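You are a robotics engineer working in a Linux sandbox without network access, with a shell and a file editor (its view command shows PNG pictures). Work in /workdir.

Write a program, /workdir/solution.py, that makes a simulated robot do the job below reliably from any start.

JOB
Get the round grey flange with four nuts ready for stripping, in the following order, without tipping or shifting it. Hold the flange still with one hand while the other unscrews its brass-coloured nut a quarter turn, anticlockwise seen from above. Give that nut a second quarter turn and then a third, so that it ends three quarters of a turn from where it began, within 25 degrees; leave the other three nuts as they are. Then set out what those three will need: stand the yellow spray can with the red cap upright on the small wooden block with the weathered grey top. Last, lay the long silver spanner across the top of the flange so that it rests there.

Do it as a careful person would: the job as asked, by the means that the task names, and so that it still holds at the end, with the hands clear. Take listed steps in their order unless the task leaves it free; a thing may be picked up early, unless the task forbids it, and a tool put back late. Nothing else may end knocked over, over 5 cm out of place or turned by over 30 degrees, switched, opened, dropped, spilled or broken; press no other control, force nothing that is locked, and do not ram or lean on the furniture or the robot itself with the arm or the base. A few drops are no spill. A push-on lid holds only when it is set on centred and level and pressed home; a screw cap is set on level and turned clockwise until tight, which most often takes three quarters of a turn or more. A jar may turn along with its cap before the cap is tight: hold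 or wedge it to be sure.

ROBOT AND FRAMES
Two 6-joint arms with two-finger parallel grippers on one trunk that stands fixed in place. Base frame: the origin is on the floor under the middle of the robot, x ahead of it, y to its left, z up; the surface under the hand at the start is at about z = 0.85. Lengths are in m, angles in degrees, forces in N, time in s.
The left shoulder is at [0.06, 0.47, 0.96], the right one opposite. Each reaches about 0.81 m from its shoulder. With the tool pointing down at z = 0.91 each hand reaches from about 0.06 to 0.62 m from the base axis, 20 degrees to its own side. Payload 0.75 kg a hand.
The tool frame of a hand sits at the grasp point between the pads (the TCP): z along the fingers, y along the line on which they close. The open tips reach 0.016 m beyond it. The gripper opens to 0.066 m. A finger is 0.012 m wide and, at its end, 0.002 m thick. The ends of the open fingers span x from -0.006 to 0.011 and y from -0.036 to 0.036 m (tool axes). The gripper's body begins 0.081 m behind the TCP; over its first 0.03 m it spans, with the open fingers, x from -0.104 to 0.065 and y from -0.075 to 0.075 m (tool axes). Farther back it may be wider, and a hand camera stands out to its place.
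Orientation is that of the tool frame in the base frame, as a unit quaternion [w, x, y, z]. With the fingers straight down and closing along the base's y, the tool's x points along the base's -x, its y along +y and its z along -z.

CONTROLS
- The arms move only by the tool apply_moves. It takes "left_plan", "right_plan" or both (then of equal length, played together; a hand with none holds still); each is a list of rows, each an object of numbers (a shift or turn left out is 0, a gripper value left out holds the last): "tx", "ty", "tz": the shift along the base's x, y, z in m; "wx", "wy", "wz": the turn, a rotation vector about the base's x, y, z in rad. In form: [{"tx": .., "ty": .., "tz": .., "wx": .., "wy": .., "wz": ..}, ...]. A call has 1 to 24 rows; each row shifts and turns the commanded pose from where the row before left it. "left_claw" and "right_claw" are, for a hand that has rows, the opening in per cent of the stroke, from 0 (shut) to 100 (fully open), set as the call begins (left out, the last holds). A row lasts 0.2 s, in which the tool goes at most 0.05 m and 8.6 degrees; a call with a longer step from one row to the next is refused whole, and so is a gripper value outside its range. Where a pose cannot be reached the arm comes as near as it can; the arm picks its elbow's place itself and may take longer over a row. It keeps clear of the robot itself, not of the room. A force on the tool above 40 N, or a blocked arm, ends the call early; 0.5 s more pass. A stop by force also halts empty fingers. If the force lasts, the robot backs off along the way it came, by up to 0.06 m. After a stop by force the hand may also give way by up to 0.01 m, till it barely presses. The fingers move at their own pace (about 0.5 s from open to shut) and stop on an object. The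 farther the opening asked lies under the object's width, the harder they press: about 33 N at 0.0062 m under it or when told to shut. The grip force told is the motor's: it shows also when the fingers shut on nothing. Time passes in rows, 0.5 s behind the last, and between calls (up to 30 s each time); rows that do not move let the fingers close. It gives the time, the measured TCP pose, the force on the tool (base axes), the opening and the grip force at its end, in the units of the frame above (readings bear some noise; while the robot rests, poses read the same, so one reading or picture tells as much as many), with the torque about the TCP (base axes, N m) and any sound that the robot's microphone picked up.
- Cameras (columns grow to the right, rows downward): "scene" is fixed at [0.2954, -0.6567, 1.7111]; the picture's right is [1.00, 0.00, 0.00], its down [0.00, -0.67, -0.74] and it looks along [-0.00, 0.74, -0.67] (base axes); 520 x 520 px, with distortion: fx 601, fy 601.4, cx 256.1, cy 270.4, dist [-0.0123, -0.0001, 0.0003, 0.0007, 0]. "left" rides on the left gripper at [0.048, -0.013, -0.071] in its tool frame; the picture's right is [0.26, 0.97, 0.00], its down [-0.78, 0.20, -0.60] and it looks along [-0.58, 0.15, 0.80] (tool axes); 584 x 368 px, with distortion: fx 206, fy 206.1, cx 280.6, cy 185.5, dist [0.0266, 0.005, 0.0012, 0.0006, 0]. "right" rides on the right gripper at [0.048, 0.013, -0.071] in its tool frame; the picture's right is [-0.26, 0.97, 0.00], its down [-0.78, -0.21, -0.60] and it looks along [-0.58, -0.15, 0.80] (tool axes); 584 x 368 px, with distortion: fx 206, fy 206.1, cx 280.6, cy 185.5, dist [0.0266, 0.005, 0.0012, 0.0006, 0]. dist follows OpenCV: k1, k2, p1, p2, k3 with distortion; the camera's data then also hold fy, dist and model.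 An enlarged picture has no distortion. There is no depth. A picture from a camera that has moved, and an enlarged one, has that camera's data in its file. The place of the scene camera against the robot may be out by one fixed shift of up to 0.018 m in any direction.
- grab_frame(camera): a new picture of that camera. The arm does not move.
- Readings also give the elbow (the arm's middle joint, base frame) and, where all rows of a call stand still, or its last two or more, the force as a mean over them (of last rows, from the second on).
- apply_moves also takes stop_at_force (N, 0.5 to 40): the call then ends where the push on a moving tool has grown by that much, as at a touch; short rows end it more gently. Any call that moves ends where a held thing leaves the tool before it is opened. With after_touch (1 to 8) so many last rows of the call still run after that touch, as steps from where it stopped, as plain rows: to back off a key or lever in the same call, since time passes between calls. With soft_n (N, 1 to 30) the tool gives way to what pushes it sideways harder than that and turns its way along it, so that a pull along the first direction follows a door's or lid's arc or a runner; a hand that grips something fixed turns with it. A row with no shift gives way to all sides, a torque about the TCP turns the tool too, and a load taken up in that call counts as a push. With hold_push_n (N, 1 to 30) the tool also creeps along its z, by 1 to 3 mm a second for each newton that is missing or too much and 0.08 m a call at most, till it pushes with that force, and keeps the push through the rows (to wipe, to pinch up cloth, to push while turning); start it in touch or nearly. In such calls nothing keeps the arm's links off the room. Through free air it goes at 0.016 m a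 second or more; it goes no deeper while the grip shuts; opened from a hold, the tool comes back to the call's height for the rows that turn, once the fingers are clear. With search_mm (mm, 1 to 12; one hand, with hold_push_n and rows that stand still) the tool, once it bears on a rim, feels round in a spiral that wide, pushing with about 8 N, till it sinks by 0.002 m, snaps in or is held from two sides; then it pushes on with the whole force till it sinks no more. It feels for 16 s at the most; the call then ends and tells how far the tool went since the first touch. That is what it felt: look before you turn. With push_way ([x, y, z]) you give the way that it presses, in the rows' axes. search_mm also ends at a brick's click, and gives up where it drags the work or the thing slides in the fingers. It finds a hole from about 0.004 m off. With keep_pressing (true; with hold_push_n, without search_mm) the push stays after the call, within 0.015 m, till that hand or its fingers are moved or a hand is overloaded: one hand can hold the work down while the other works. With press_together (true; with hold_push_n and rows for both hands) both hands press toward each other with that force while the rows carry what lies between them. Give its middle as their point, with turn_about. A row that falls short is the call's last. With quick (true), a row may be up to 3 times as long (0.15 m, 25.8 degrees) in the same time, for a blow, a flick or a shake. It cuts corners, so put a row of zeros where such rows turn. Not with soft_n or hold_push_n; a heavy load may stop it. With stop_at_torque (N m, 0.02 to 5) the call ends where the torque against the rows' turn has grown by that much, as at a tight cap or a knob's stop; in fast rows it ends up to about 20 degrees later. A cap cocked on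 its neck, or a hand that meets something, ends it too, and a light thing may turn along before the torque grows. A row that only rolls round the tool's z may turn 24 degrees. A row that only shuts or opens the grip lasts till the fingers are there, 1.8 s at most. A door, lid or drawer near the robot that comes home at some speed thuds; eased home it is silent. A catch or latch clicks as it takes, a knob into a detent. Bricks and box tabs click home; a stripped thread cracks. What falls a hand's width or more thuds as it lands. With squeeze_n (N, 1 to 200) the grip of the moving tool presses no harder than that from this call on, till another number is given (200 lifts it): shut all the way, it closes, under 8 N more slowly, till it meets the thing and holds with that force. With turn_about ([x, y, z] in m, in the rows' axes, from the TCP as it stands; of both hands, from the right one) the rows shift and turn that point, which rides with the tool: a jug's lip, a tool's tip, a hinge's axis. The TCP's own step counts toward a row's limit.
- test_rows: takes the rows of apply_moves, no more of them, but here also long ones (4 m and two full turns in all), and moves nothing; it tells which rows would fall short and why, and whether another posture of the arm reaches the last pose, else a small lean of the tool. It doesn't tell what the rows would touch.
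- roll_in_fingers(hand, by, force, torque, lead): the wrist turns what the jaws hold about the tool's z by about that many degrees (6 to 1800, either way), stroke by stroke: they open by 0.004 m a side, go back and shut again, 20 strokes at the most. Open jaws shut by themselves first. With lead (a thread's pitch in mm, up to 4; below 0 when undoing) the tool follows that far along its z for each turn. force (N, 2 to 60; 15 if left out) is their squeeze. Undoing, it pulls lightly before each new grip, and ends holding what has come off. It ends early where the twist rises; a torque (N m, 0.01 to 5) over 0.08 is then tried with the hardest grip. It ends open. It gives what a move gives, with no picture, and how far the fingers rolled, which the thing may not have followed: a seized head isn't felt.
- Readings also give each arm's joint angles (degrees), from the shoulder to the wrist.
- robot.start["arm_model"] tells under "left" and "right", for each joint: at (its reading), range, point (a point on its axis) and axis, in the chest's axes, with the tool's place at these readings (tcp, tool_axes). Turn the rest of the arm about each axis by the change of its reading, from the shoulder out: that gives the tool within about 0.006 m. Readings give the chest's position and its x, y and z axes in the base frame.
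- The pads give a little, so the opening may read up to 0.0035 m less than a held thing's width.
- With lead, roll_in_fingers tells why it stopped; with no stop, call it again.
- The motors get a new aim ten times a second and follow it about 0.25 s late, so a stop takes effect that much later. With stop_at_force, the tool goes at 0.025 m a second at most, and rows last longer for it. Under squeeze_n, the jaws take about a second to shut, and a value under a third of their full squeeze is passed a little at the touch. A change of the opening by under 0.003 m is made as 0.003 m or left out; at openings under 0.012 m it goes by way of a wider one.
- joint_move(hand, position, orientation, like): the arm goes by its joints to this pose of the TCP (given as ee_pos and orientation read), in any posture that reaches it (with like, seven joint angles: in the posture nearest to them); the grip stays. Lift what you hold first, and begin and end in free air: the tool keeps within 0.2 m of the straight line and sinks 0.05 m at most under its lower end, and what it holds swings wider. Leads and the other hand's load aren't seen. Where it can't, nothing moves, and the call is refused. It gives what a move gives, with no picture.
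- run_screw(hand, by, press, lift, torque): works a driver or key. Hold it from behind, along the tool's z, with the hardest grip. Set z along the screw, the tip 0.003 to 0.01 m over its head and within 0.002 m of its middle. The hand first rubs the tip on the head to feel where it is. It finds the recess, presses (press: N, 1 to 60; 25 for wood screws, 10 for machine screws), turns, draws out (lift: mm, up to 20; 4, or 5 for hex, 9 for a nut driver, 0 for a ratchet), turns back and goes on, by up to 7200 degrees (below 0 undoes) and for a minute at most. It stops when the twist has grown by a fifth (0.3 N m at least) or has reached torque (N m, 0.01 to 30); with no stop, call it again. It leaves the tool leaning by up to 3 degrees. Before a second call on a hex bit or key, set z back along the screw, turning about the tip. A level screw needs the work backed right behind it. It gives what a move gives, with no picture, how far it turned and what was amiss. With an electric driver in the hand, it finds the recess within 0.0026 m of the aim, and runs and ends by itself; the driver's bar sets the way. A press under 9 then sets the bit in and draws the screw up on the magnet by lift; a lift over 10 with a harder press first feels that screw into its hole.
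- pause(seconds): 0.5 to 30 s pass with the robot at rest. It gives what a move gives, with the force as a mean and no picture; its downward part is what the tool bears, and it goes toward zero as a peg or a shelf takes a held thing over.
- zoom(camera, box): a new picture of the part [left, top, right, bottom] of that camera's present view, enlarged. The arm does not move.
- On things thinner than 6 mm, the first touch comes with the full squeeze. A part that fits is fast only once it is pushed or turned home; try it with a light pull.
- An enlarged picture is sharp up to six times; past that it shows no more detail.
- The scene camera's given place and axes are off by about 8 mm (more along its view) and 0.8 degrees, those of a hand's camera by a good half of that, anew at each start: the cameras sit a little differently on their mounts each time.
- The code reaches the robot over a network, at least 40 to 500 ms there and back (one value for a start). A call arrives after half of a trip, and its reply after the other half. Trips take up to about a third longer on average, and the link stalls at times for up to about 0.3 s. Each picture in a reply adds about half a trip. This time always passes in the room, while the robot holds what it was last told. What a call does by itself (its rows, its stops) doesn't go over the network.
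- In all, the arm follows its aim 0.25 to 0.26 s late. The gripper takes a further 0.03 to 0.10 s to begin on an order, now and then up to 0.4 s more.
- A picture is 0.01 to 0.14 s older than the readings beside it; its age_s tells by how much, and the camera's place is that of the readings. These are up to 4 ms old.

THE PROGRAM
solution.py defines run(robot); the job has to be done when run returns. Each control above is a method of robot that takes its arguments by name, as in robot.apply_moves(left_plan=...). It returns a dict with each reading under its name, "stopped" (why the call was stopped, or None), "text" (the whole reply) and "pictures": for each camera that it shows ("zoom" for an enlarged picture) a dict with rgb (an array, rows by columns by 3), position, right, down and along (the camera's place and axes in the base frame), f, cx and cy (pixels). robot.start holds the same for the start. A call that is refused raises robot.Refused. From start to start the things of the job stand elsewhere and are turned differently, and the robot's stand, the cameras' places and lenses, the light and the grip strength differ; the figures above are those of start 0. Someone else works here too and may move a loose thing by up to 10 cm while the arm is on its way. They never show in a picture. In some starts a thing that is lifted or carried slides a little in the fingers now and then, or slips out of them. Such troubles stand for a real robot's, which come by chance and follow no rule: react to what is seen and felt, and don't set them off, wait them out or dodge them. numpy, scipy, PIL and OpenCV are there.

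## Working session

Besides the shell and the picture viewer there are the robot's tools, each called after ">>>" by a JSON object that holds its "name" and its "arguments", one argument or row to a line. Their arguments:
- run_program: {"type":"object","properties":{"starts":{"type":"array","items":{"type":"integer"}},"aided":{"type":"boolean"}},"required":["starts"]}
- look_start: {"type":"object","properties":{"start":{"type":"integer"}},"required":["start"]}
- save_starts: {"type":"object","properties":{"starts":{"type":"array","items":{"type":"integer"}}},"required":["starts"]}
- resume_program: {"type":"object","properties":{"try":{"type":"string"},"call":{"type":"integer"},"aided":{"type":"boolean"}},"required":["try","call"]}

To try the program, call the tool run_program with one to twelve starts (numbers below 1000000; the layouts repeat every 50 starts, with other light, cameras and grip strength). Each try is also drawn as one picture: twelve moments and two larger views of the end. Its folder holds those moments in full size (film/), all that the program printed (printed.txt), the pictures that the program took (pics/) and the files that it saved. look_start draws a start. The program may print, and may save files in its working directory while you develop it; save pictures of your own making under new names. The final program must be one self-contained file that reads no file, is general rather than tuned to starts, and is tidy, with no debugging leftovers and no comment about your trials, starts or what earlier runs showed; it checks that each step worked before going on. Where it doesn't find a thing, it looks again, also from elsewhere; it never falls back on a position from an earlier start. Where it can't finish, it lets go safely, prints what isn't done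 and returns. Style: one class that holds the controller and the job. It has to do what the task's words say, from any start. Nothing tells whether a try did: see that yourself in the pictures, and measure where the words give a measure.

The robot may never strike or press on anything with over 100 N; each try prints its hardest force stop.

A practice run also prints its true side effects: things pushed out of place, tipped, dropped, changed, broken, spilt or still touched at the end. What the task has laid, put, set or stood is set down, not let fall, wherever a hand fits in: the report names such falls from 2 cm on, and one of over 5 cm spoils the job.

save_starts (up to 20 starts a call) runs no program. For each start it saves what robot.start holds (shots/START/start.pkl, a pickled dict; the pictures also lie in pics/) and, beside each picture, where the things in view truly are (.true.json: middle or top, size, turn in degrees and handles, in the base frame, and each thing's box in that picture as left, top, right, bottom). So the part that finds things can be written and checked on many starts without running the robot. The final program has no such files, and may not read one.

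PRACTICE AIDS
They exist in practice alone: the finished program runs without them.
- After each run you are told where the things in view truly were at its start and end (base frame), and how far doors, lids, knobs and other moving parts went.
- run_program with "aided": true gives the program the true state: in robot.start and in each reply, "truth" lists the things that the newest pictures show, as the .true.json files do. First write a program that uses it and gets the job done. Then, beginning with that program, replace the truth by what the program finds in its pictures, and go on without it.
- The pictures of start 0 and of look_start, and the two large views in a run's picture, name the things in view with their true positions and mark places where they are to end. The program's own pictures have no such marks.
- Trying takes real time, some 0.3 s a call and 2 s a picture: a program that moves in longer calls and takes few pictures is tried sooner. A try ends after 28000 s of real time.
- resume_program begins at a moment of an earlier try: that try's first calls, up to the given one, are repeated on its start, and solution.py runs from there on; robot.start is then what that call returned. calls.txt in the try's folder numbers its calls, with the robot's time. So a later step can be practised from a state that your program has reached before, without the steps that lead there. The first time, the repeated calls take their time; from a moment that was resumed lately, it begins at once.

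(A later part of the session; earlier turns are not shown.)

```bash
cd /workdir; cat src/e_plan.py; cat dev/mk.py; cat dev/hooks.py; cat dev/full.py
```

```text
# ------------------------------------------------------------------ planning

NUT_GAP, NUT_HOVER, STROKE_ROOM = 0.034, 0.030, 66.0
PRESS_DEPTH = 0.03  # how far below a surface the soft arm aims when it presses on it
SPANNER_GAP, CAP_GRIP_Z = 0.040, 0.216
ALOFT = BENCH_Z + 0.026  # a spanner whose middle is higher than this is borne by the flange
SPANNER_POINTS = np.array([(x, y * (1 if abs(x) > 0.09 else 0.4), 0)
                           for x in np.linspace(-0.5, 0.5, 13) * SPANNER_L for y in (-0.019, 0.019)])
LOAD_POINTS = dict(can=CAN_POINTS, spanner=SPANNER_POINTS)
CAN_FOOTING = np.array([r * bearing(a) for r in (0.02, 0.05) for a in range(0, 360, 30)])
WIDE_GAP = 0.062

# The right hand's pose in the flange's frame and its opening, the left hand's lean and the yaw from
# which it has room to turn, and the optimiser's figures from which these follow.
Hold = namedtuple("Hold", "cost pose gap lean yaw choice")


def nut_pose(flange, yaw, lean):
    """The left hand round the brass nut, leaning by a level rotation vector (degrees)."""
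    axes = Rotation.from_rotvec([*lean, 0], degrees=True).as_matrix() @ tool_axes(yaw, 90)
    return place(flange, [BOLT_R, 0, FLANGE_H + 0.0125]) - axes[:, 2] * (TIP_Z - 0.0035), axes


def press_pose(spot, yaw, pitch, roll=0.0, gap=0.0):
    """A hand with the lowest corner of its fingertips on a spot."""
    axes = tool_axes(yaw, pitch, roll)
    tips = finger_tips(gap) @ axes.T
    weights = np.exp((tips[:, 2].min() - tips[:, 2]) / 0.001)
    return spot - weights @ tips / weights.sum(), axes


def cap_pose(foot, pitch):
    """The right hand round the cap of a can whose foot is here."""
    return foot + CAP_GRIP_Z * UP, tool_axes(azimuth("right", foot), pitch)


def plan_hold(layout, as_read, failed, like=None):
    """How both hands fit onto the flange, clear of each other and of the other things.

    as_read gives a hand's pose in its arm's readings, for which the joints' limits hold.
    The plan keeps away from those that have failed, and near an earlier one if that is given.
    """
    flange, ajar = layout["flange"], finger_points(NUT_GAP)
    toward = {hand: azimuth(hand, flange[0]) for hand in HANDS}
    failed_bodies = [place(compose(flange, hold.pose), BODY_POINTS) for hold in failed]

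    def pressing(gap, angle, radius, slant, pitch, roll):
        spot = flange[0] - radius * bearing(toward["right"] + angle) + FLANGE_H * UP
        return press_pose(spot, toward["right"] + slant, pitch, roll, gap)

    def cost(choice, gap):
        angle, radius, slant, pitch, roll, yaw, *lean = choice
        right = pressing(gap, *choice[:5])
        left = [nut_pose(flange, toward["left"] + yaw + turned, lean) for turned in np.linspace(0, STROKE_ROOM, 4)]
        raised = [backed(left[0], NUT_HOVER), backed(left[3], NUT_HOVER), backed(left[1], 0.07)]
        fingers, body = place(right, finger_points(gap)), place(right, BODY_POINTS)
        points = np.vstack([fingers, body])
        apart = hand_distance(np.vstack([local(pose, points) for pose in left + raised]), NUT_GAP).min()
        left_points = np.vstack([place(pose, ajar) for pose in left] + [place(pose, BODY_POINTS) for pose in left[::3]])
        aimed = as_read("right", right)
        slack = dict(right=reach_slack("right", aimed),
                     left=min(reach_slack("left", as_read("left", pose)) for pose in (left[0], raised[0])))
        sunk = [shifted(aimed, -share * PRESS_DEPTH * UP) for share in (0.5, 1)]
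        bends, rolls = np.abs([wrist_angles("right", pose) for pose in sunk]).T
        novelty = [np.linalg.norm(other - body, axis=1).mean() for other in failed_bodies]
        return (1.5 * lack(apart, 0.03) + 8 * lack(apart, 0.015)
                + 2 * lack(slack["right"], 0.008) + 0.1 * lack(slack["right"], 0.03)
                + 0.1 * lack(reach_slack("right", sunk[1]), 0.008)
                + 0.8 * lack(bends.min(), 12) + 3 * lack(MAX_WRIST_ROLL - rolls.max(), 30) + lack(novelty, 0.06).sum()
                + 3 * lack(slack["left"], 0.02) + 0.5 * lack(slack["left"], 0.04)
                + 3 * lack(min(body[:, 2].min() - BENCH_Z, thing_distance("flange", flange, body).min()), 0.018)
                + 2 * lack(thing_distance("nuts", flange, points).min(), 0.010)
                + 8 * lack(thing_distance("flange", flange, fingers).min() + 0.01, 0.01)
                + 2 * lack(FLANGE_R - radius, 0.015)
                + 3 * lack(hand_clearance(layout, "right", right, gap, but=["flange"]), 0.025)
                + 3 * lack(room_clearance(layout, left_points, but=["flange"]), 0.015)
                + 0.08 * (roll / 90) ** 2 + 0.08 * (slant / 45) ** 2 + 0.05 * ((45 - pitch) / 25) ** 2
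                + 0.2 * (np.hypot(*lean) / 22) ** 2 + 0.3 * (np.hypot(*lean) / 22) ** 6)

    if like:
        leeway = [6, 0.008, 3, 3, 5, 0.1, 0.1, 0.1]
        ranges = [(like.gap, np.c_[like.choice - leeway, like.choice + leeway])]
    else:
        turning = [(-150, 150 - STROKE_ROOM), (-26, 26), (-26, 26)]
        ranges = 2 * [(gap, [(-130, 130), (0.040, 0.071), (-50, 50), (14, 65), rolls] + turning)
                      for gap, rolls in [(0.0, (-100, 100)), (WIDE_GAP, (15, 110)), (WIDE_GAP, (-110, -15))]]
    plans = []
    for seed, (gap, bounds) in enumerate(ranges):
        best = differential_evolution(cost, bounds, args=(gap,), strategy="randtobest1bin", maxiter=25 if like else 60,
                                      popsize=9, tol=0, mutation=(0.4, 0.9), recombination=0.8, seed=seed, polish=False)
        pose = relative(flange, pressing(gap, *best.x[:5]))
        plans.append(Hold(best.fun, pose, gap, best.x[6:], toward["left"] + best.x[5], best.x))
        if best.fun < 0.6:
            break
    return min(plans, key=lambda plan: plan.cost)


def bareness(layout, views, points):
    """For each point, how surely one of the views sees through it to bare bench or a known thing, from 0 to 1."""
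    def through(view):
        classes, clear = surfaces_at(view, points)
        ray = points - view["position"]
        behind = points + ray * (BENCH_Z - points[..., 2:]) / ray[..., 2:]
        known = [thing_distance(name, pose, behind) < 0.004 for name, pose in without(layout, "can", "spanner").items()]
        return np.maximum(classes["wood"], 0.9 * clear * np.any(known, axis=0))

    return np.max([through(view) for view in views], axis=0)


def spots_aside(layout, hold):
    """Spots of the bench where the can would be out of the pressing arm's way, the nearest first."""
    can, others, pressing = layout["can"][0], without(layout, "can"), compose(layout["flange"], hold.pose)

    def suits(spot):
        path = np.vstack([foot + CAN_POINTS for foot in np.linspace(can, spot, 5)[1:]])
        return (0.30 < level_distance(spot, SHOULDER["right"]) < 0.55 and room_clearance(others, path) > 0.02
                and hand_clearance(dict(can=on_bench(*spot[:2])), "right", pressing, hold.gap) > 0.055)

    spots = [can + distance * bearing(way) for distance in np.arange(0.06, 0.26, 0.02) for way in range(0, 360, 15)]
    return list(filter(suits, spots))


def awkwardness(layout, pose, but):
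    """A cost for a pose of the left hand round the spanner that lies near the arm's limits or near things."""
    above, wrist, roll = backed(pose, 0.04), elbow_and_wrist("left", pose)[1], wrist_angles("left", pose)[1]
    points = place(pose, np.vstack([finger_points(SPANNER_GAP), BODY_POINTS]))
    return (3 * lack(0.03 - level_distance(within_reach("left", above, 0.04)[0], above[0]), 0.03)
            + 3 * lack(MAX_WRIST_ROLL - abs(roll), 40) + 0.2 * (roll / 120) ** 2
            + 3 * lack(level_distance(wrist, SHOULDER["left"]) - 0.08, 0.08)
            + 3 * lack(hand_clearance(layout, "left", pose, SPANNER_GAP, but), 0.03)
            + 3 * lack(thing_distance("nuts", layout["flange"], points).min(), 0.012))


def plan_places(layout, views, failed):
    """For each way between the nuts, the cost and the pose in the flange's frame that keep the spanner's ends freest.

    failed holds the ways in which it has not come to lie level.
    """
    ends = np.array([[[(side * x, y, 0) for y in np.linspace(-0.026, 0.026, 5)] for x in (0.105, 0.12, 0.135, 0.15)]
                     for side in (1, -1)])

    def option(way, skew, shift):
        across = shift * bearing(way + skew) + FLANGE_H * UP, turn(UP, way + skew)
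        laid = compose(layout["flange"], across)
        blocked = 1 - bareness(layout, views, place(laid, ends)).mean(axis=2)
        return (4 * lack(room_clearance(layout, place(laid, SPANNER_POINTS), ["flange", "spanner"]), 0.025)
                + (3 * blocked.max(axis=1) + 3 * blocked.mean(axis=1)).sum()
                + 0.3 * (skew / 12) ** 2 + 0.4 * (shift / 0.024) ** 2
                + 3 * sum(abs(wrap(way - other, 180)) < 45 for other in failed)), across

    return [min((option(way, skew, shift) for skew in range(-12, 13, 6) for shift in 0.008 * np.arange(-3, 4)),
                key=lambda choice: choice[0]) for way in (45, 135, 225, 315)]


def spanner_grips(layout, alongs, missed):
    """Costs and poses, in the spanner's frame, of the left hand at these places along it.

    missed holds the points at which the fingers have not got hold of it.
    """
    height = layout["spanner"][0][2]
    beneath = ["spanner", "flange"] if height > ALOFT else ["spanner"]
    for along, yaw, pitch in product(alongs, (0, 180), (88, 80, 72, 64, 56)):
        grip = press_pose(np.array([along, 0, -0.006 * (height > BENCH_Z)]), yaw, pitch)
        pose = compose(layout["spanner"], grip)
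        yield (awkwardness(layout, pose, beneath) + 0.5 * ((88 - pitch) / 30) ** 2
               + 25 * abs(along) + 2 * sum(level_distance(pose[0], point) < 0.012 for point in missed)), grip


def plan_spanner(layout, views, missed, failed):
    """The left hand's pose in the spanner's frame, and the spanner's in the flange's, that suit picking and laying."""
    places, plans = plan_places(layout, views, failed), []
    for (picking, grip), (lying, across) in product(spanner_grips(layout, (0, -0.022, 0.022), missed), places):
        laying = awkwardness(layout, compose(compose(layout["flange"], across), grip), ["flange", "spanner"])
        plans.append((picking + laying + lying, grip, across))
    return min(plans, key=lambda plan: plan[0])[1:]


def hemmed_in(layout, grip, missed):
    """Whether the spanner lies too close beside something for the fingers to take it by this grip."""
    spanner = layout["spanner"]
    room = room_clearance(layout, place(compose(spanner, grip), finger_points(SPANNER_GAP)), ["spanner"])
    return spanner[0][2] < ALOFT and (room < 0.003 or any(level_distance(spanner[0], at) < 0.03 for at in missed))


def plan_drag(layout, views, missed):
    """A grip near one end of the spanner, and a shift over the bench that frees its middle."""
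    spanner = layout["spanner"]

    def crowding(points, wanted):
        bare = np.maximum(bareness(layout, views, points), thing_distance("spanner", spanner, points) < 0)
        return 4 * (1 - bare.mean()) + 2 * lack(room_clearance(layout, points, ["spanner"]), wanted)

    def beside(along):
        return place(spanner, list(product(along + np.array([-0.015, 0, 0.015]), (-0.035, -0.025, 0.025, 0.035), [0])))

    def cost(shift):
        swept = sum(crowding(place(spanner, SPANNER_POINTS) + share * shift, 0.008) for share in (0.3, 0.65, 1))
        return (swept + crowding(beside(0) + shift, 0.02) + 5 * np.linalg.norm(shift)
                + awkwardness(layout, shifted(compose(spanner, grip), shift), ["spanner"]))

    grips = spanner_grips(layout, (-0.08, 0.08), missed)
    grip = min(grips, key=lambda choice: choice[0] + crowding(beside(choice[1][0][0]), 0.01))[1]
    return grip, min((length * bearing(way) for length in (0.045, 0.065, 0.085) for way in range(0, 360, 30)), key=cost)
import sys,glob
src=''.join(open(f).read() for f in sorted(glob.glob('/workdir/src/*.py')))
if sys.argv[1]!='final': src+=open('/workdir/dev/hooks.py').read()+open('/workdir/dev/'+sys.argv[1]).read()
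compile(src,'solution.py','exec'); open('/workdir/solution.py','w').write(src)


# ---- development hooks
import builtins as _b, pickle as _pk, time as _time
np.set_printoptions(precision=4, suppress=True, linewidth=200)
_LOG = open('log.txt', 'w')
_CALLS = open('calls.pkl', 'wb')
def log(*a): _b.print(*a, file=_LOG, flush=True)
def mm(v, d=1): return '[' + ' '.join(f'{x * 1000:.{d}f}' for x in v) + ']'
def ls(v, d=0): return '[' + ' '.join(f'{x:.{d}f}' for x in v) + ']'
class Proxy:
    def __init__(s, robot): s._r = robot; s.start = robot.start; s.Refused = robot.Refused; s.n = 0; s.job = None; s.truth = {}; s.note(robot.start); s.last = robot.start
    def note(s, r):
        for t in r.get('truth') or []: s.truth[t['name']] = t
    def __getattr__(s, name):
        def call(**kw):
            r = getattr(s._r, name)(**kw); s.n += 1; s.note(r)
            _pk.dump((s.n, name, kw, {k: v for k, v in r.items() if k not in ('pictures', 'truth')}), _CALLS); _CALLS.flush()
            if 'left_ee_pos' in r and s.job:
                for h in [h for h in HANDS if h + '_plan' in kw] or HANDS:
                    rows = kw.get(h + '_plan', []); d = np.sum([[q[k] for k in ROW_KEYS] for q in rows] + [STILL], axis=0)
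                    p = np.array(r[h + '_ee_pos']); R = Rotation.from_quat(np.roll(r[h + '_orientation'], -1)).as_matrix(); o = 'left' if h == 'right' else 'right'
                    log(f"#{s.n} t{r['t']:.0f} {h[0].upper()}{len(rows)}", *[f'{k}={round(v, 1) if isinstance(v, float) else v}' for k, v in kw.items() if not k.endswith(('_plan', '_way'))], mm(p), 'cmd', mm(d[:3]), f'{np.degrees(np.linalg.norm(d[3:])):.0f}d', 'err', mm(p - s.last[h + '_ee_pos'] - d[:3]),
                        'rot', f"{np.degrees(np.linalg.norm(rotvec(R @ s.job.aimed_axes[h].T))):.1f}", 'F', ls(r[h + '_force']), 'gap', round(r[h + '_finger_gap'] * 1000, 1), f"{r[h + '_gripper_force']:.0f}N", 'o', mm([r[o + '_ee_pos'][2]]), f"{r[o + '_force'][2]:.0f}", r['stopped'] or '')
                extra = [l for l in r['text'].split('\n') if l.strip() and not l.startswith(('left_', 'right_', 't:', 'chest')) and 'joints allow' not in l and not l.startswith('stops so far')]
                if extra: log('   ', ' | '.join(extra)[:400])
                s.last = r
            elif name == 'test_rows': log('test', r['text'][:300])
            return r
        return call
_view_of = FlangeJob.view_of
def view_of(self, camera, picture):
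    v = _view_of(self, camera, picture); n = self.robot.n
    _pk.dump(dict({k: x for k, x in v.items() if k not in ('maps', 'clear')}, clear=v['clear'].astype(np.uint8), layout=dict(self.layout), tools={h: self.pose(h) for h in HANDS}, gaps={h: self.opening(h) for h in HANDS}, truth=dict(self.robot.truth)), open(f'v{n:03d}_{camera}.pkl', 'wb'))
    log(f'  v{n:03d}_{camera}')
    return v
FlangeJob.view_of = view_of
def fmt(x):
    if isinstance(x, tuple) and len(x) == 2 and getattr(x[1], 'shape', 0) == (3, 3): return f'({mm(x[0])} yaw {yaw_of(x):.1f} tilt {tilt_of(x):.1f})'
    if isinstance(x, dict): return '{..}' if 'rgb' in x else '{' + ', '.join(f'{k}: {fmt(v)}' for k, v in x.items()) + '}'
    if isinstance(x, (tuple, list)): return '(' + ', '.join(fmt(y) for y in x[:6]) + ')'
    if isinstance(x, (float, np.floating)): return f'{x:.4g}'
    return str(x)
def trace(owner, name):
    f = owner[name] if isinstance(owner, dict) else getattr(owner, name)
    def g(*a, **k):
        r = f(*a, **k)
        log('  >', name, fmt([x for x in a if isinstance(x, (str, int, float))]), '->', fmt(r))
        if name == 'level': log('     skew', ls(np.degrees(rotvec(a[0].skew[a[1]])), 1), 'rise', mm([a[0].rise[a[1]]]))
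        return r
    owner.__setitem__(name, g) if isinstance(owner, dict) else setattr(owner, name, g)
for _n in list(globals()):
    if _n in ('best_fit', 'face_brass', 'fit_nut', 'plan_hold', 'plan_spanner', 'plan_drag', 'hemmed_in'): trace(globals(), _n)
for _n in dir(FlangeJob):
    if _n.startswith(('calibrate', 'settle', 'level', 'sight_can', 'spanner_', 'bare_spot')): trace(FlangeJob, _n)
def dev_job(robot):
    for c in (*HANDS, 'scene'):
        if c not in robot.start.setdefault('pictures', {}): robot.start['pictures'][c] = robot.grab_frame(camera=c)['pictures'][c]
    p = Proxy(robot); job = FlangeJob(p); p.job = job; return job
def print(*a): _b.print(*a); log('!!!', *a)
_count = FlangeJob.count_turn
def count_turn(self, nut):
    _count(self, nut); t = self.robot.truth.get('brass flange nut', {}).get('now')
    log(f'  = turned {self.turned:.1f} truth', t and round(t - 1080, 1), 'nut in tool', mm(local(self.pose('left'), place(nut[0], [0, 0, BRASS_TOP]))))
FlangeJob.count_turn = count_turn
def announce(name):
    f = getattr(FlangeJob, name)
    def g(*a, **k):
        log('==', name); return f(*a, **k)
    setattr(FlangeJob, name, g)
for _n in ('turn_nut', 'hold_flange', 'press_flange', 'stroke', 'pick_can', 'carry_can', 'put_down', 'put_back', 'set_can_aside', 'stand_can', 'pick_spanner', 'drag_spanner_free', 'let_go', 'lay_spanner', 'withdraw'): announce(_n)
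_fit = fit
import sys as _sys
def fit(*a):
    r = _fit(*a)
    if _sys._getframe(1).f_locals.get('self') is not None and _sys._getframe(1).f_code.co_name not in ('<listcomp>', 'calibrate'): log('  > fit', fmt(r), 'moved', mm(r[0][0] - a[2][0]))
    return r
_hold = FlangeJob.hold_flange
def hold_flange(self, hold):
    try: _hold(self, hold)
    finally:
        f = self.layout['flange']; P = self.pose('right'); t = local(f, place(P, np.vstack([finger_corners(s, self.opening('right'))[:4] for s in (1, -1)]))); t = t[t[:, 2].argmin()]
        log('  = hold miss', mm(P[0] - compose(f, hold.pose)[0]), 'tip r', mm([np.hypot(*t[:2]), t[2] - FLANGE_H]), 'slack', mm([reach_slack('right', self.reading('right'))]))
FlangeJob.hold_flange = hold_flange
_lies = FlangeJob.spanner_lies_level
def spanner_lies_level(self):
    r = _lies(self); log('  = truth', {k: self.robot.truth.get('bench spanner', {}).get(k) for k in ('centre', 'yaw', 'tilt')}); return r
FlangeJob.spanner_lies_level = spanner_lies_level
_slope = slope_of
def slope_of(p):
    r = _slope(p); log(f'  = slope {r:.1f} in', _sys._getframe(1).f_code.co_name, mm(p[0])); return r
def run(robot):
    try: dev_job(robot).run()
    except Exception as e:
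        import traceback; log(traceback.format_exc()); print('CRASH', repr(e)[:150])
```

```bash
cd /workdir; cat src/c_vision.py; cat dev/lib.py
```

```text
# -------------------------------------------------------------------- vision

# What the inside of an edge has against its outside, as weights on: lighter,
# darker, bluer, yellower, redder, greener. A clear edge scores 1 or more.
LIGHTER = np.array([9.0, 0, 0, 0, 0, 0])
DARKER = np.array([0, 5.0, 0, 0, 0, 0])
GREYER = np.array([0, 0, 11.0, 0, 0, 0])
YELLOWER = np.array([0, 0, 0, 5.0, 0, 0])
REDDER = np.array([0, 0, 0, 0, 5.0, 0])
GREENER = np.array([0, 0, 0, 0, 0, 5.0])


def project(view, points):
    """Pixels at which points show; those behind the camera land far outside."""
    d = np.asarray(points, float) - view["position"]
    depth = d @ view["along"]
    x, y = (np.clip(d @ view[a] / np.maximum(depth, 1e-4), -4, 4) for a in ("right", "down"))
    k1, k2, p1, p2, k3 = view.get("dist", np.zeros(5))
    r2 = x * x + y * y
    gain = 1 + r2 * (k1 + r2 * (k2 + r2 * k3))
    gain = np.maximum(gain, 0.7)
    u = x * gain + 2 * p1 * x * y + p2 * (r2 + 2 * x * x)
    v = y * gain + p1 * (r2 + 2 * y * y) + 2 * p2 * x * y
    pixels = np.stack([view["f"] * u + view["cx"], view.get("fy", view["f"]) * v + view["cy"]], -1)
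    return np.where(depth[..., None] > 1e-4, pixels, -1e4)


def sample(image, pixels):
    """Image values at an array of pixels; 0 outside the image."""
    count = pixels.size // 2
    table = np.resize(pixels.astype(np.float32), (count // 256 + 1, 256, 2))
    values = cv2.remap(image, table, None, cv2.INTER_LINEAR)
    return values.reshape(-1, *image.shape[2:])[:count].reshape(pixels.shape[:-1] + image.shape[2:])


def colour_maps(rgb):
    """Lightness, blueness and redness of each pixel."""
    r, g, b = cv2.split(cv2.GaussianBlur(rgb.astype(np.float32), (0, 0), 0.7))
    return cv2.merge([(r + g + b) / 765, (b - r) / (b + r + 20), (r - g) / (r + g + 20)])


def make_view(picture):
    """A picture with its colour maps, a mask that is 1 where nothing hides it, and the bench's colour."""
    view = dict(picture, maps=colour_maps(picture["rgb"]), clear=np.ones(picture["rgb"].shape[:2], np.float32))
    return dict(view, wood=wood_colour(view))


def masked(view, hulls, margin):
    """The view without what lies behind these convex hulls, or within a margin of them (degrees)."""
    clear = np.ones_like(view["clear"])
    for hull in hulls:
        ahead = hull[(hull - view["position"]) @ view["along"] > 0.004]
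        if len(ahead) > 2:
            pixels = project(dict(view, dist=np.zeros(5)), ahead)
            cv2.fillConvexPoly(clear, cv2.convexHull(pixels.astype(np.int32)), 0)
    size = 2 * int(np.radians(margin) * view["f"]) + 1
    return dict(view, clear=view["clear"] * cv2.erode(clear, np.ones((size, size))))


def ramp(value, low, high):
    return np.clip((value - low) / (high - low), 0, 1)


def wood_colour(view):
    """Lightness, blueness and redness of the bench top in this view."""
    x, y = np.meshgrid(np.arange(0.25, 0.75, 0.01), np.arange(-0.7, 0.7, 0.01))
    pixels = project(view, np.dstack([x, y, np.full_like(x, BENCH_Z)]))
    seen = sample(view["maps"], pixels)[sample(view["clear"], pixels) > 0.99]
    light, blue, red = seen.T
    wood = seen[(light > 0.35) & (blue < -0.06) & (blue > -0.4) & (red < 0.2)]
    return np.median(wood, axis=0) if len(wood) > 30 else np.array([0.8, -0.18, 0.07])


def surface_classes(maps, wood):
    """How well each pixel matches the surfaces that matter, from 0 to 1."""
    light, blue, red = maps[..., 0] / wood[0], maps[..., 1] - wood[1], maps[..., 2] - wood[2]
    plain = ramp(blue, 0.45, 0.35) * ramp(np.abs(red + 0.05), 0.16, 0.10)
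    return dict(
        wood=ramp(blue, 0.08, 0.03) * ramp(blue, -0.22, -0.14) * ramp(light, 0.35, 0.5) * ramp(red, 0.2, 0.12),
        flange=plain * ramp(blue, 0.11, 0.17) * ramp(light, 0.3, 0.42) * ramp(light, 0.98, 0.86),
        block=(plain * ramp(blue, 0.01, 0.05) * ramp(blue, 0.20, 0.15)
               * ramp(light, 0.42, 0.55) * ramp(light, 1.04, 0.96)),
        beam=plain * ramp(blue + light - 1, 0.04, 0.12) * ramp(light, 0.98, 1.04),
        spanner=plain * ramp(blue, 0.04, 0.13) * ramp(light, 0.35, 0.5),
        red=ramp(red, 0.15, 0.25) * ramp(maps[..., 1], -0.15, -0.25) * ramp(light, 0.1, 0.2),
        yellow=ramp(blue, -0.18, -0.32) * ramp(red, 0.14, 0.07) * ramp(light, 0.15, 0.3))


def surfaces_at(view, points):
    """The surface classes that show at points, 0 where they are hidden, and which of the points show."""
    pixels = project(view, points)
    clear = sample(view["clear"], pixels) > 0.99
    classes = surface_classes(sample(view["maps"], pixels), view["wood"])
    return {surface: match * clear for surface, match in classes.items()}, clear


def templates(name, u, v):
    """(surface, region, weight) triples that describe a flat-topped thing from above."""
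    def box(length, width):
        return (np.abs(u) < length / 2) & (np.abs(v) < width / 2)

    r = np.hypot(u, v)
    if name == "flange":
        return [("flange", (r > BORE_R + 0.003) & (r < FLANGE_R - 0.003), 1.0),
                ("flange", (r > FLANGE_R + 0.01) & (r < FLANGE_R + 0.04), -0.8),
                ("flange", r < BORE_R - 0.005, -0.15)]
    if name == "spanner":
        beside = (np.abs(u) < 0.09) & (np.abs(np.abs(v) - 0.022) < 0.006)
        beyond = (np.abs(np.abs(u) - 0.165) < 0.02) & (np.abs(v) < 0.008)
        return [("spanner", box(0.24, 0.010), 1.0), ("spanner", beside & (v > 0), -0.6),
                ("spanner", beside & (v < 0), -0.6), ("spanner", beyond, -0.5)]
    length, width, _ = BLOCK if name == "block" else BEAM
    return [(name, box(length - 0.006, width - 0.006), 1.0),
            (name, box(length + 0.05, width + 0.05) & ~box(length + 0.01, width + 0.01), -0.9)]


def peaks(points, scores, apart, count):
    """Indices of the best scores whose points lie this far apart."""
    found, scores = [], scores.copy()
    while len(found) < count and scores.max(initial=0) > 0.15:
        found.append(scores.argmax())
        scores[np.linalg.norm(points - points[found[-1]], axis=1) < apart] = -1
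    return found


def search_flat(view, name, near, reach):
    """The likeliest places of a flat-topped thing that stands level with a point, within reach: [(pose, score)]."""
    step = 0.003 if name == "spanner" else 0.004
    half = int(dict(flange=0.12, block=0.12, spanner=0.19, beam=0.25)[name] / step)
    span = int(reach / step) + half
    x, y = np.meshgrid(*[np.arange(-span, span + 1) * step] * 2)
    feet = near + np.dstack([x, y, np.zeros_like(x)])
    classes, clear = surfaces_at(view, feet + TOP[name] * UP)

    def mean_over(surface, region, least):
        kernel = (region / region.sum()).astype(np.float32)
        total, seen = (cv2.filter2D(a.astype(np.float32), -1, kernel, borderType=cv2.BORDER_CONSTANT)
                       for a in (classes[surface], clear))
        return total / np.maximum(seen, least)

    u, v = np.meshgrid(*[np.arange(-half, half + 1) * step] * 2)
    yaws = np.arange(0.0, 180.0, dict(flange=180, block=9, spanner=3, beam=4)[name])
    scores = np.array([sum(weight * mean_over(surface, region, 0.5 if weight > 0 else 0.3)
                           for surface, region, weight in templates(name, c * u + s * v, c * v - s * u))
                       for c, s, _ in map(bearing, yaws)])
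    inside = np.hypot(x, y) <= reach
    feet, best, yaw = feet[inside], scores.max(axis=0)[inside], yaws[scores.argmax(axis=0)][inside]
    count, flips = (10, (0, 180)) if name == "spanner" else (5, (0,))
    return [((feet[k], turn(UP, yaw[k] + flip)), best[k]) for k in peaks(feet, best, 0.04, count) for flip in flips]


# Spots on and beside the can: whether red or yellow, the weight, and the place toward the eye, aside and up.
CAN_SPOTS = np.array(
    [(red, 1, *(radius * bearing(angle)[:2]), height) for red, radius, heights in [
        (1, CAP_R, (0.197, 0.213, 0.229)), (1, CAN_R, (0.037, 0.050, 0.178)),
        (0, CAN_R, (0.012, 0.024, 0.063, 0.115, 0.165))]
     for height in heights for angle in (-55, 0, 55)]
    + [(height > 0.18, -1, 0, side * (CAN_R + 0.006), height)
       for side in (1, -1) for height in (0.08, 0.14, 0.20, 0.22)]
    + [(1, -1, -CAP_R, aside, CAN_H + 0.008) for aside in (-0.01, 0.01)])


def search_can(view, near, reach, slant):
    """The likeliest places of the upright can, about level with a point and within reach: [(pose, score)]."""
    across, heights = np.arange(-reach, reach, 0.004), 0.004 * np.arange(-int(2 * slant - 1), int(2 * slant))
    x, y, z = np.meshgrid(across, across, heights)
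    feet = near + np.stack([x, y, z], -1)[np.hypot(x, y) <= reach]
    if reach > 0.1:
        classes = surfaces_at(view, feet[:, None] + np.outer(CAN_H / 2 + np.array([0, 0.03, 0.09]), UP))[0]
        feet = feet[(classes["yellow"] + classes["red"]).max(axis=1) > 0.3]
    red, weights, places = CAN_SPOTS[:, 0] > 0, CAN_SPOTS[:, 1], CAN_SPOTS[:, 2:]
    aside = np.cross(UP, view["position"] - feet)
    aside /= np.linalg.norm(aside, axis=1, keepdims=True)
    axes = np.stack([np.cross(aside, UP), aside, np.broadcast_to(UP, aside.shape)], axis=1)
    classes, clear = surfaces_at(view, feet[:, None] + places @ axes)
    shown = np.maximum(clear[:, weights > 0].sum(axis=1), 18)
    scores = np.where(red, classes["red"], classes["yellow"]) @ weights / shown
    return [((feet[k], np.eye(3)), scores[k]) for k in peaks(feet, scores, 0.012, 8)]


def line(a, b, count, kind):
    """Edge points (position, direction, kind) from a to b, with the inside on their left."""
    a, b = np.asarray(a, float), np.asarray(b, float)
    along = (np.arange(count)[:, None] + 0.5) / count
    return np.c_[a + along * (b - a), np.tile(np.r_[(b - a) / np.linalg.norm(b - a), kind], (count, 1))]


def arc(radius, z, start, end, count, kind, centre=(0.0, 0.0)):
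    a = np.radians(start + (end - start) * (np.arange(count) + 0.5) / count)
    way = np.sign(end - start)
    return np.c_[centre[0] + radius * np.cos(a), centre[1] + radius * np.sin(a), np.full(count, z),
                 -way * np.sin(a), way * np.cos(a), np.zeros(count), np.tile(kind, (count, 1))]


def polygon(corners, z, spacing, kind):
    pairs = zip(corners, corners[1:] + corners[:1])
    return np.vstack([line([*a, z], [*b, z], max(2, round(level_distance(a, b) / spacing)), kind) for a, b in pairs])


def facing(eye, radius):
    """Headings between which a round upright thing's wall faces the eye."""
    half = np.degrees(np.arccos(min(1.0, radius / max(np.hypot(eye[0], eye[1]), 1e-6))))
    return heading(eye) - half, heading(eye) + half


def flanks(eye, radius, low, high, count, kind):
    left, right = (radius * bearing(a) for a in facing(eye, radius))
    return np.vstack([line(right + low * UP, right + high * UP, count, kind),
                      line(left + high * UP, left + low * UP, count, kind)])


def flange_outline(eye):
    start, end = facing(eye, FLANGE_R)
    count = int((end - start) / 5)
    parts = [arc(FLANGE_R, FLANGE_H, end, start + 360, 72 - count, GREYER),
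             arc(BORE_R, FLANGE_H, 360, 0, 40, LIGHTER + GREYER)]
    if count > 8:
        parts += [arc(FLANGE_R, FLANGE_H, start + 10, end - 10, count, LIGHTER),
                  arc(FLANGE_R, 0.0, start + 10, end - 10, count // 2, (GREYER + DARKER) / 2),
                  flanks(eye, FLANGE_R, 0.003, FLANGE_H - 0.003, 3, GREYER)]
    return np.vstack(parts)


def nut_outline(eye):
    """The brass nut's top face, with a corner on the x axis, and the end of its stud."""
    corners = [tuple(NUT_FLATS / np.sqrt(3) * bearing(60 * k)[:2]) for k in range(6)]
    edges = polygon(corners, BRASS_TOP, 0.0012, YELLOWER + LIGHTER)
    start, end = facing(eye, STUD_R)
    return np.vstack([edges, arc(STUD_R, BRASS_TOP, start, end, 10, DARKER)])


def can_outline(eye):
    """The can's flanks, the edges of its label and of the two red bands on it, and its cap."""
    start, end = facing(eye, CAN_R)
    front = start + 15, end - 15
    parts = [flanks(eye, CAN_R, 0.061, 0.164, 14, YELLOWER), flanks(eye, CAP_R, 0.196, 0.225, 10, REDDER)]
    parts += [arc(radius, z, *front, 10, kind) for radius, z, kind in [
        (CAN_R, 0.0064, YELLOWER), (CAN_R, 0.0311, REDDER), (CAN_R, 0.0559, GREENER),
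        (CAN_R, 0.1726, REDDER), (CAN_R, 0.1848, GREENER), (CAP_R, 0.1906, REDDER)]]
    if eye[2] > CAN_H:
        parts.append(arc(0.0258, CAN_H, end + 35, start + 325, 14, REDDER))
    return np.vstack(parts)


def slab_outline(size, kind):
    x, y = size[0] / 2, size[1] / 2
    return polygon([(x, y), (-x, y), (-x, -y), (x, -y)], size[2], size[1] / 14, kind)


def spanner_outline(eye):
    """The spanner with its ring at -x and its open jaw at +x."""
    w, z, kind = SPANNER_W / 2, SPANNER_H, GREYER + LIGHTER / 2
    jaw = [(0.100, -w), (0.111, -0.0193), (0.128, -0.0175), (0.134, -0.0098), (0.116, -0.0098), (0.111, 0.0)]
    jaw += [(x, -y) for x, y in reversed(jaw[:-1])]
    return np.vstack([line([-0.10, -w, z], [0.098, -w, z], 36, kind), line([0.098, w, z], [-0.10, w, z], 36, kind),
                      arc(0.016, z, 35, 325, 18, kind, (-0.118, 0)), arc(0.010, z, 360, 0, 12, kind, (-0.118, 0))]
                     + [line([*a, z], [*b, z], 3, kind) for a, b in zip(jaw, jaw[1:])])


def fingers_outline(gap):
    """The ends of both fingers as the hand's own camera sees them, in the tool frame."""
    corners = np.array([(0.0136, 0.0132, -0.025), (0.0085, 0.0027, 0), (0.0085, -0.0003, 0),
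                        (-0.0009, -0.0003, 0), (-0.0099, 0.0022, -0.025)]) + [0, gap / 2, TIP_Z]
    edges = [(corners[0], corners[1]), (corners[2], corners[3]), (corners[3], corners[4])]
    edges += [(b * [1, -1, 1], a * [1, -1, 1]) for a, b in edges]
    return np.vstack([line(a, b, 12, DARKER) for a, b in edges])


OUTLINES = dict(flange=flange_outline, can=can_outline, spanner=spanner_outline,
                block=lambda eye: slab_outline(BLOCK, 1.3 * GREYER),
                beam=lambda eye: slab_outline(BEAM, (LIGHTER + GREYER) * 0.7))


LEAST_MATCH = dict(flange=0.5, can=0.55, spanner=0.66, block=0.5, beam=0.4)
KNOWN_SCORE = 0.45  # what the last known pose counts for beside those that a search comes up with


def nudged(pose, change):
    """A pose shifted by change[:3] and turned about its own origin by the rotation vector change[3:]."""
    return pose[0] + change[:3], Rotation.from_rotvec(change[3:]).as_matrix() @ pose[1]


def find_edges(view, pixels, normals, kinds, window):
    """For each point, the offset along its normal to the likeliest edge, and that edge's strength."""
    blur = max(1.0, window / 4)
    steps = np.arange(-int(2.5 * window + 3 * blur), int(2.5 * window + 3 * blur) + 1)
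    spots = pixels[:, None] + steps[None, :, None] * normals[:, None]
    sideways = blur * normals[:, None, ::-1] * [1, -1]
    profile = sum(sample(view["maps"], spots + k * sideways) for k in (-1, 0, 1)) / 3
    fall = -gaussian_filter1d(profile, blur, axis=1, order=1, mode="nearest") * 2.5 * np.hypot(blur, 1.2)
    response = (np.maximum(np.stack([fall, -fall], -1), 0).reshape(*fall.shape[:2], 6) * kinds[:, None]).sum(-1)
    response *= gaussian_filter1d(sample(view["clear"], spots), blur, axis=1) > 0.98
    before, middle, after = response[:, :-2], response[:, 1:-1], response[:, 2:]
    peak = (middle > before) & (middle >= after) & (before > 0) & (after > 0)
    score = peak * np.tanh(middle) * np.exp(-0.5 * (steps[1:-1] / window) ** 2)
    row, best = np.arange(len(pixels)), score.argmax(axis=1)
    a, b, c = before[row, best], middle[row, best], after[row, best]
    offset = steps[1:-1][best] + 0.5 * (c - a) / np.maximum(2 * b - a - c, 1e-6)
    found = score[row, best] > 0.01
    return np.where(found, offset, 0.0), found * ramp(b, 0.15, 0.7)


def fit(view, outline, guess, spread, window):
    """Draw an outline onto the picture's edges.

    spread holds how far the guess may be off (x, y, z in m, then turns about them in
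    degrees) and window how far its edges may be from the true ones (m). Returns the
    pose, the share of the visible outline that lies on edges, and the share visible.
    """
    prior = np.r_[spread[:3], np.radians(spread[3:])] ** -2.0
    pose = guess
    middle = place(guess, outline(local(guess, view["position"]))[:, :3]).mean(axis=0)
    scale = view["f"] / np.linalg.norm(middle - view["position"])
    finest = max(1.2, 0.0006 * scale)
    for width in np.r_[np.geomspace(max(window * scale, finest), finest, 9), finest, finest]:
        edges = outline(local(pose, view["position"]))
        pixels = project(view, place(pose, edges[:, :3]))
        along = project(view, place(pose, edges[:, :3] + 1e-4 * edges[:, 3:6])) - pixels
        normals = along[:, ::-1] * [-1, 1] / (np.linalg.norm(along, axis=1, keepdims=True) + 1e-12)
        visible = sample(view["clear"], pixels) > 0.99
        offset, strength = find_edges(view, pixels, normals, edges[:, 6:], width)
        slopes = np.stack([((project(view, place(nudged(pose, 1e-5 * axis), edges[:, :3])) - pixels)
                            * normals).sum(axis=1) / 1e-5 for axis in np.eye(6)], axis=1) * visible[:, None]
        strayed = np.r_[pose[0] - guess[0], rotvec(pose[1] @ guess[1].T)]
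        change = np.zeros(6)
        for _ in range(4):
            weight = strength / (1 + ((offset - slopes @ change) / (0.6 * width)) ** 2) ** 2 / width ** 2
            change = np.linalg.solve(slopes.T @ (weight[:, None] * slopes) + np.diag(prior),
                                     slopes.T @ (weight * offset) - prior * strayed)
        pose = nudged(pose, change)
    on_edge = strength * (np.abs(offset - slopes @ change) < 1.3 * finest) * visible
    return pose, float(on_edge.sum() / max(visible.sum(), 1)), float(visible.mean())


def fit_any(view, outline, guesses, spread, window):
    """The best of the fits from several guesses: the pose, and how well it fits where enough of it shows."""
    fits = []
    for guess in guesses:
        pose, support, visible = fit(view, outline, guess, spread, window)
        fits.append((pose, support * min(1.0, visible / 0.4)))
        if fits[-1][1] > 0.97:
            break
    return max(fits, key=lambda result: result[1])


def face_brass(view, flange):
    """The flange's pose turned so that its x axis points at the brass nut, and how clear that is.

    Anticlockwise from the brass nut come the bright, the black and the rusty one.
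    """
    yaws = np.arange(0, 360, 2)
    ring = [0.0075 * bearing(a) + z * UP for a in range(0, 360, 30) for z in (FLANGE_H + 0.008, FLANGE_H + 0.013)]
    pixels = project(view, place(flange, [BOLT_R * bearing(yaw) + np.array(ring) for yaw in yaws]))
    maps, clear = sample(view["maps"], pixels), sample(view["clear"], pixels) > 0.99
    face = project(view, place(flange, [[r * bearing(yaw) + FLANGE_H * UP for yaw in yaws] for r in (0.036, 0.070)]))
    shown = sample(view["clear"], face)
    grey = np.median(sample(view["maps"], face)[shown >= shown.max()], axis=0)
    light, blue, red = maps[..., 0] / grey[0], maps[..., 1] - grey[1], maps[..., 2] - grey[2]
    looks = [2 * ramp(blue, -0.15, -0.45) * ramp(red / np.minimum(blue, -0.01), -0.42, -0.3),
             ramp(light, 1.05, 1.5) * ramp(blue, -0.2, -0.12),
             ramp(light, 0.85, 0.5) * ramp(blue, -0.2, -0.12),
             1.5 * ramp(red, 0.08, 0.22) * ramp(red / np.minimum(blue, -0.01), -0.35, -0.47)]
    score = sum(np.roll((look * clear).mean(axis=1), -45 * k) for k, look in enumerate(looks))
    score = gaussian_filter1d(score, 1.5, mode="wrap")
    best = score.argmax()
    rival = score[np.abs(wrap(yaws - yaws[best])) > 30].max()
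    return (flange[0], flange[1] @ turn(UP, yaws[best])), float(score[best] - rival)


def fit_nut(view, flange):
    """The brass nut's pose, with a corner on its x axis, and how well that fits."""
    fits = []
    for offset in [np.zeros(3)] + [0.004 * bearing(a) for a in range(30, 360, 60)]:
        guesses = [compose(flange, ([BOLT_R, 0, 0] + offset, turn(UP, yaw))) for yaw in range(0, 60, 15)]
        fits += [fit(view, nut_outline, guess, [0.002, 0.002, 0.0005, 0.01, 0.01, 10], 0.002) for guess in guesses]
        pose, support, visible = max(fits, key=lambda result: result[1])
        if support > 0.8:
            break
    return pose, support * min(1.0, visible / 0.5)


def through_nut(flange, fitted):
    """The flange's pose turned to point exactly at the fitted nut, if that fit is good."""
    nut, support = fitted
    return (flange[0], flange[1] @ turn(UP, heading(local(flange, nut[0])))) if support > 0.4 else flange


def search(view, name, near, reach, slant):
    """The likeliest poses of a thing whose foot is level with a point and within reach of it: [(pose, score)]."""
    return search_can(view, near, reach, slant) if name == "can" else search_flat(view, name, near, reach)


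def best_fit(view, name, candidates, slant):
    """The best of the scored poses, drawn onto the edges, or None. The view's level may be off by slant degrees."""
    spread = [0.02, 0.02, 0.004 * slant, slant, slant, 0.01 if name in ("flange", "can") else 8]
    best, most, by_edges = None, LEAST_MATCH[name], 0.85 if name == "spanner" else 0.5
    for pose, score in candidates:
        fitted, support, visible = fit(view, OUTLINES[name], pose, spread, 0.005 if name == "can" else 0.008)
        match = by_edges * support * min(1.0, visible / 0.4) + (1 - by_edges) * score
        if match > most:
            best, most = fitted, match
    return best


def locate_can(view, known, reach, slant):
    """The can's pose within reach of a known pose, or None."""
    return best_fit(view, "can", search_can(view, known[0], reach, slant) + [(known, KNOWN_SCORE)], slant)


def locate_flange(view, known, reach, slant):
    """The flange's pose within reach of a known pose, or None. Its edges decide, since its grey may be washed out."""
    shifts = [radius * bearing(way) for radius in (0.01, 0.02) for way in range(0, 360, 60)]
    guesses = [shifted(known, shift) for shift in shifts + [rise * UP for rise in (0, -0.01, 0.01, -0.02, 0.02)]]
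    guesses += [pose for pose, _ in search_flat(view, "flange", known[0], reach)]
    seen, support = fit_any(view, flange_outline, guesses, [0.02, 0.02, 0.004 * slant, slant, slant, 0.01], 0.008)
    return seen if support > 0.5 else None


RESTS_ON = dict(can="block", spanner="flange")
LEANING = 6  # the slant allowed for a spanner that may lie with one end on something
CAN_POINTS = np.array([CAN_R * bearing(a) + z * UP for a in range(0, 360, 30) for z in (0, 0.06, 0.12, CAN_H)])
FLANGE_POINTS = np.array([(FLANGE_R + 0.002) * bearing(a) + z * UP for a in range(0, 360, 15) for z in (0, FLANGE_H)])
CORES = dict(can=0.5 * CAN_POINTS[::4] + 0.01 * UP, spanner=np.outer(np.linspace(-0.11, 0.11, 9), [1, 0, 0]))


def round_about(spanner, along=(0,), up=(0,)):
    """Poses beside a spanner's, and also shifted along it and up by these lengths, the nearest first."""
    offsets = sorted(product(along, (0, -0.012, 0.012, -0.024, 0.024), up), key=np.linalg.norm)
    return [(place(spanner, offset), spanner[1]) for offset in offsets]


def propped_up(spanner):
    """Poses near a spanner's in which one of its ends lies on something."""
    level = shifted(on_bench(*spanner[0][:2], yaw_of(spanner)), 0.015 * UP)
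    return [(at, axes @ turn([0, 1, 0], slope)) for at, axes in round_about(level) for slope in (-LEANING, LEANING)]


def seek(view, layout, name, near, reach, slant):
    """Locate a thing on the bench or on top of what it belongs on, leaving out what hides it or looks like it."""
    if name != "can" and "can" in layout:
        view = masked(view, [place(layout["can"], CAN_POINTS)], 0)
    base = RESTS_ON.get(name)
    searched = masked(view, [place(layout[base], FLANGE_POINTS)], 0) if base == "flange" and base in layout else view
    candidates = search(searched, name, on_bench(*near[:2])[0], reach, slant)
    if base in layout and level_distance(layout[base][0], near) < reach + 0.07:
        candidates = [(pose, score) for pose, score in candidates
                      if thing_distance(base, layout[base], place(pose, CORES[name])).min() > 0]
        candidates += search(searched, name, layout[base][0] + TOP[base] * UP, 0.07, slant)
    if name in layout:
        candidates.append((layout[name], KNOWN_SCORE))
    seen = best_fit(view, name, candidates, slant)
    if seen is not None or name != "spanner":
        return seen
    if name in layout:
        candidates += [(pose, KNOWN_SCORE) for pose in propped_up(layout[name])]
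    return best_fit(view, name, candidates, LEANING)


def refit_spanner(view, known):
    """The spanner's pose close to a known one, and how well that fits. One of its ends may lie on something."""
    guesses, loose = round_about(known, (0, -0.012, 0.012, -0.024, 0.024), (0, -0.008, 0.008)), [0.01] * 3 + [3, 3, 4]
    if known[0][2] > BENCH_Z:
        return fit_any(view, spanner_outline, guesses, loose, 0.007)
    flat, support = fit_any(view, spanner_outline, guesses, [0.01, 0.01, 0.005, 0.5, 1, 4], 0.007)
    propped, its_support = fit_any(view, spanner_outline, propped_up(known), loose, 0.007)
    if its_support > max(support + 0.15, 0.75) and abs(slope_of(propped)) > 3.5:
        return propped, its_support
    return on_bench(*flat[0][:2], yaw_of(flat)), support


def at_rest(name, seen):
    """A seen pose set level on the bench, or the can on the block. A raised spanner keeps its height and slope."""
    height = seen[0][2] - BENCH_Z
    if name == "spanner" and height > 0.011:
        return seen[0], turn(UP, yaw_of(seen)) @ turn([0, -1, 0], slope_of(seen))
    return shifted(on_bench(*seen[0][:2], yaw_of(seen)), (name == "can" and height > BLOCK[2] / 2) * BLOCK[2] * UP)
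import sys,types,glob,pickle,json,os
sys.path.insert(0,'/workdir/dev')
from mont import mont
def build(parts=None):
    fs=sorted(glob.glob('/workdir/src/*.py'))
    return ''.join(open(f).read() for f in fs if parts is None or os.path.basename(f)[0] in parts)
S=types.ModuleType('S'); exec(compile(build(),'solution','exec'),S.__dict__)
globals().update({k:v for k,v in S.__dict__.items() if not k.startswith('__')})
np.set_printoptions(precision=4,suppress=True,linewidth=200)
def qR(q): return Rotation.from_quat([q[1],q[2],q[3],q[0]]).as_matrix()
def draw(view,outline,pose,im=None,col=(255,0,255),k=1):
    if im is None:
        im=view['rgb'].copy()
        if k!=1: im=cv2.resize(im,None,fx=k,fy=k,interpolation=cv2.INTER_CUBIC)
    e=outline(local(pose,view['position']))
    for u in (project(view,place(pose,e[:,:3]))+.5)*k-.5:
        if abs(u).max()<5000: cv2.circle(im,(int(round(u[0]*16)),int(round(u[1]*16))),14,col,-1,cv2.LINE_AA,4)
    return im
TN=dict(flange='bolted pipe flange',can='rust remover',block='weathered block',spanner='bench spanner',beam='pine trial beam')
```

```bash
cd /workdir; sed -n 125,175p runs/035_start43/calls.txt | cut -c1-170; ls runs/035_start43/pics | grep png | tr '\n' ' '
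```

```text
125 249.5 s zoom
126 251.1 s apply_moves
127 253.2 s apply_moves
128 255.2 s apply_moves
129 255.6 s zoom
130 257.3 s apply_moves
131 258.9 s apply_moves
132 262.0 s apply_moves
133 262.4 s grab_frame
134 263.3 s zoom
135 264.9 s apply_moves
136 266.1 s apply_moves
137 267.6 s apply_moves
138 268.9 s apply_moves
139 270.1 s apply_moves
140 270.4 s zoom
141 272.0 s apply_moves
142 273.2 s apply_moves
143 275.4 s apply_moves
144 275.7 s zoom
145 277.5 s apply_moves
146 279.2 s apply_moves
147 281.7 s apply_moves
148 282.0 s grab_frame
149 283.0 s zoom
150 286.7 s apply_moves
151 288.8 s apply_moves
152 290.8 s apply_moves
153 292.9 s apply_moves
154 294.6 s apply_moves
155 300.3 s apply_moves
156 306.0 s apply_moves
157 307.2 s apply_moves
158 308.7 s apply_moves
159 309.0 s grab_frame
160 310.6 s zoom
161 312.1 s apply_moves
162 317.6 s apply_moves
163 317.9 s grab_frame
164 321.9 s apply_moves
165 323.5 s apply_moves
166 323.9 s grab_frame
167 326.0 s apply_moves
168 328.0 s apply_moves
169 329.8 s apply_moves
170 331.5 s apply_moves
171 333.0 s apply_moves
172 336.5 s apply_moves
173 340.2 s apply_moves
174 344.0 s apply_moves
175 347.6 s apply_moves
000_left.png 000_right.png 000_scene.png 001_scene.png 002_zoom.png 006_scene.png 007_zoom.png 008_left.png 010_zoom.png 015_right.png 016_zoom.png 017_scene.png 021_right.png 028_right.png 032_right.png 040_left.png 041_zoom.png 044_left.png 045_zoom.png 050_zoom.png 055_zoom.png 061_left.png 062_zoom.png 067_zoom.png 072_zoom.png 077_zoom.png 082_left.png 083_zoom.png 089_zoom.png 094_zoom.png 099_zoom.png 104_zoom.png 109_left.png 110_zoom.png 117_zoom.png 121_zoom.png 125_zoom.png 130_zoom.png 134_left.png 135_zoom.png 142_zoom.png 146_zoom.png 151_zoom.png 155_left.png 156_zoom.png 163_zoom.png 167_zoom.png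 172_left.png 173_zoom.png 184_scene.png 185_zoom.png 188_right.png 191_right.png 207_scene.png 208_zoom.png 211_right.png 214_right.png 230_scene.png 231_zoom.png 234_right.png 237_right.png 254_scene.png 255_zoom.png 258_right.png 261_right.png 278_scene.png 279_zoom.png 282_right.png 285_right.png 301_scene.png 302_zoom.png 305_right.png 308_right.png 323_scene.png 324_zoom.png 327_right.png 330_right.png 345_scene.png 346_zoom.png 349_right.png 352_right.png 
```

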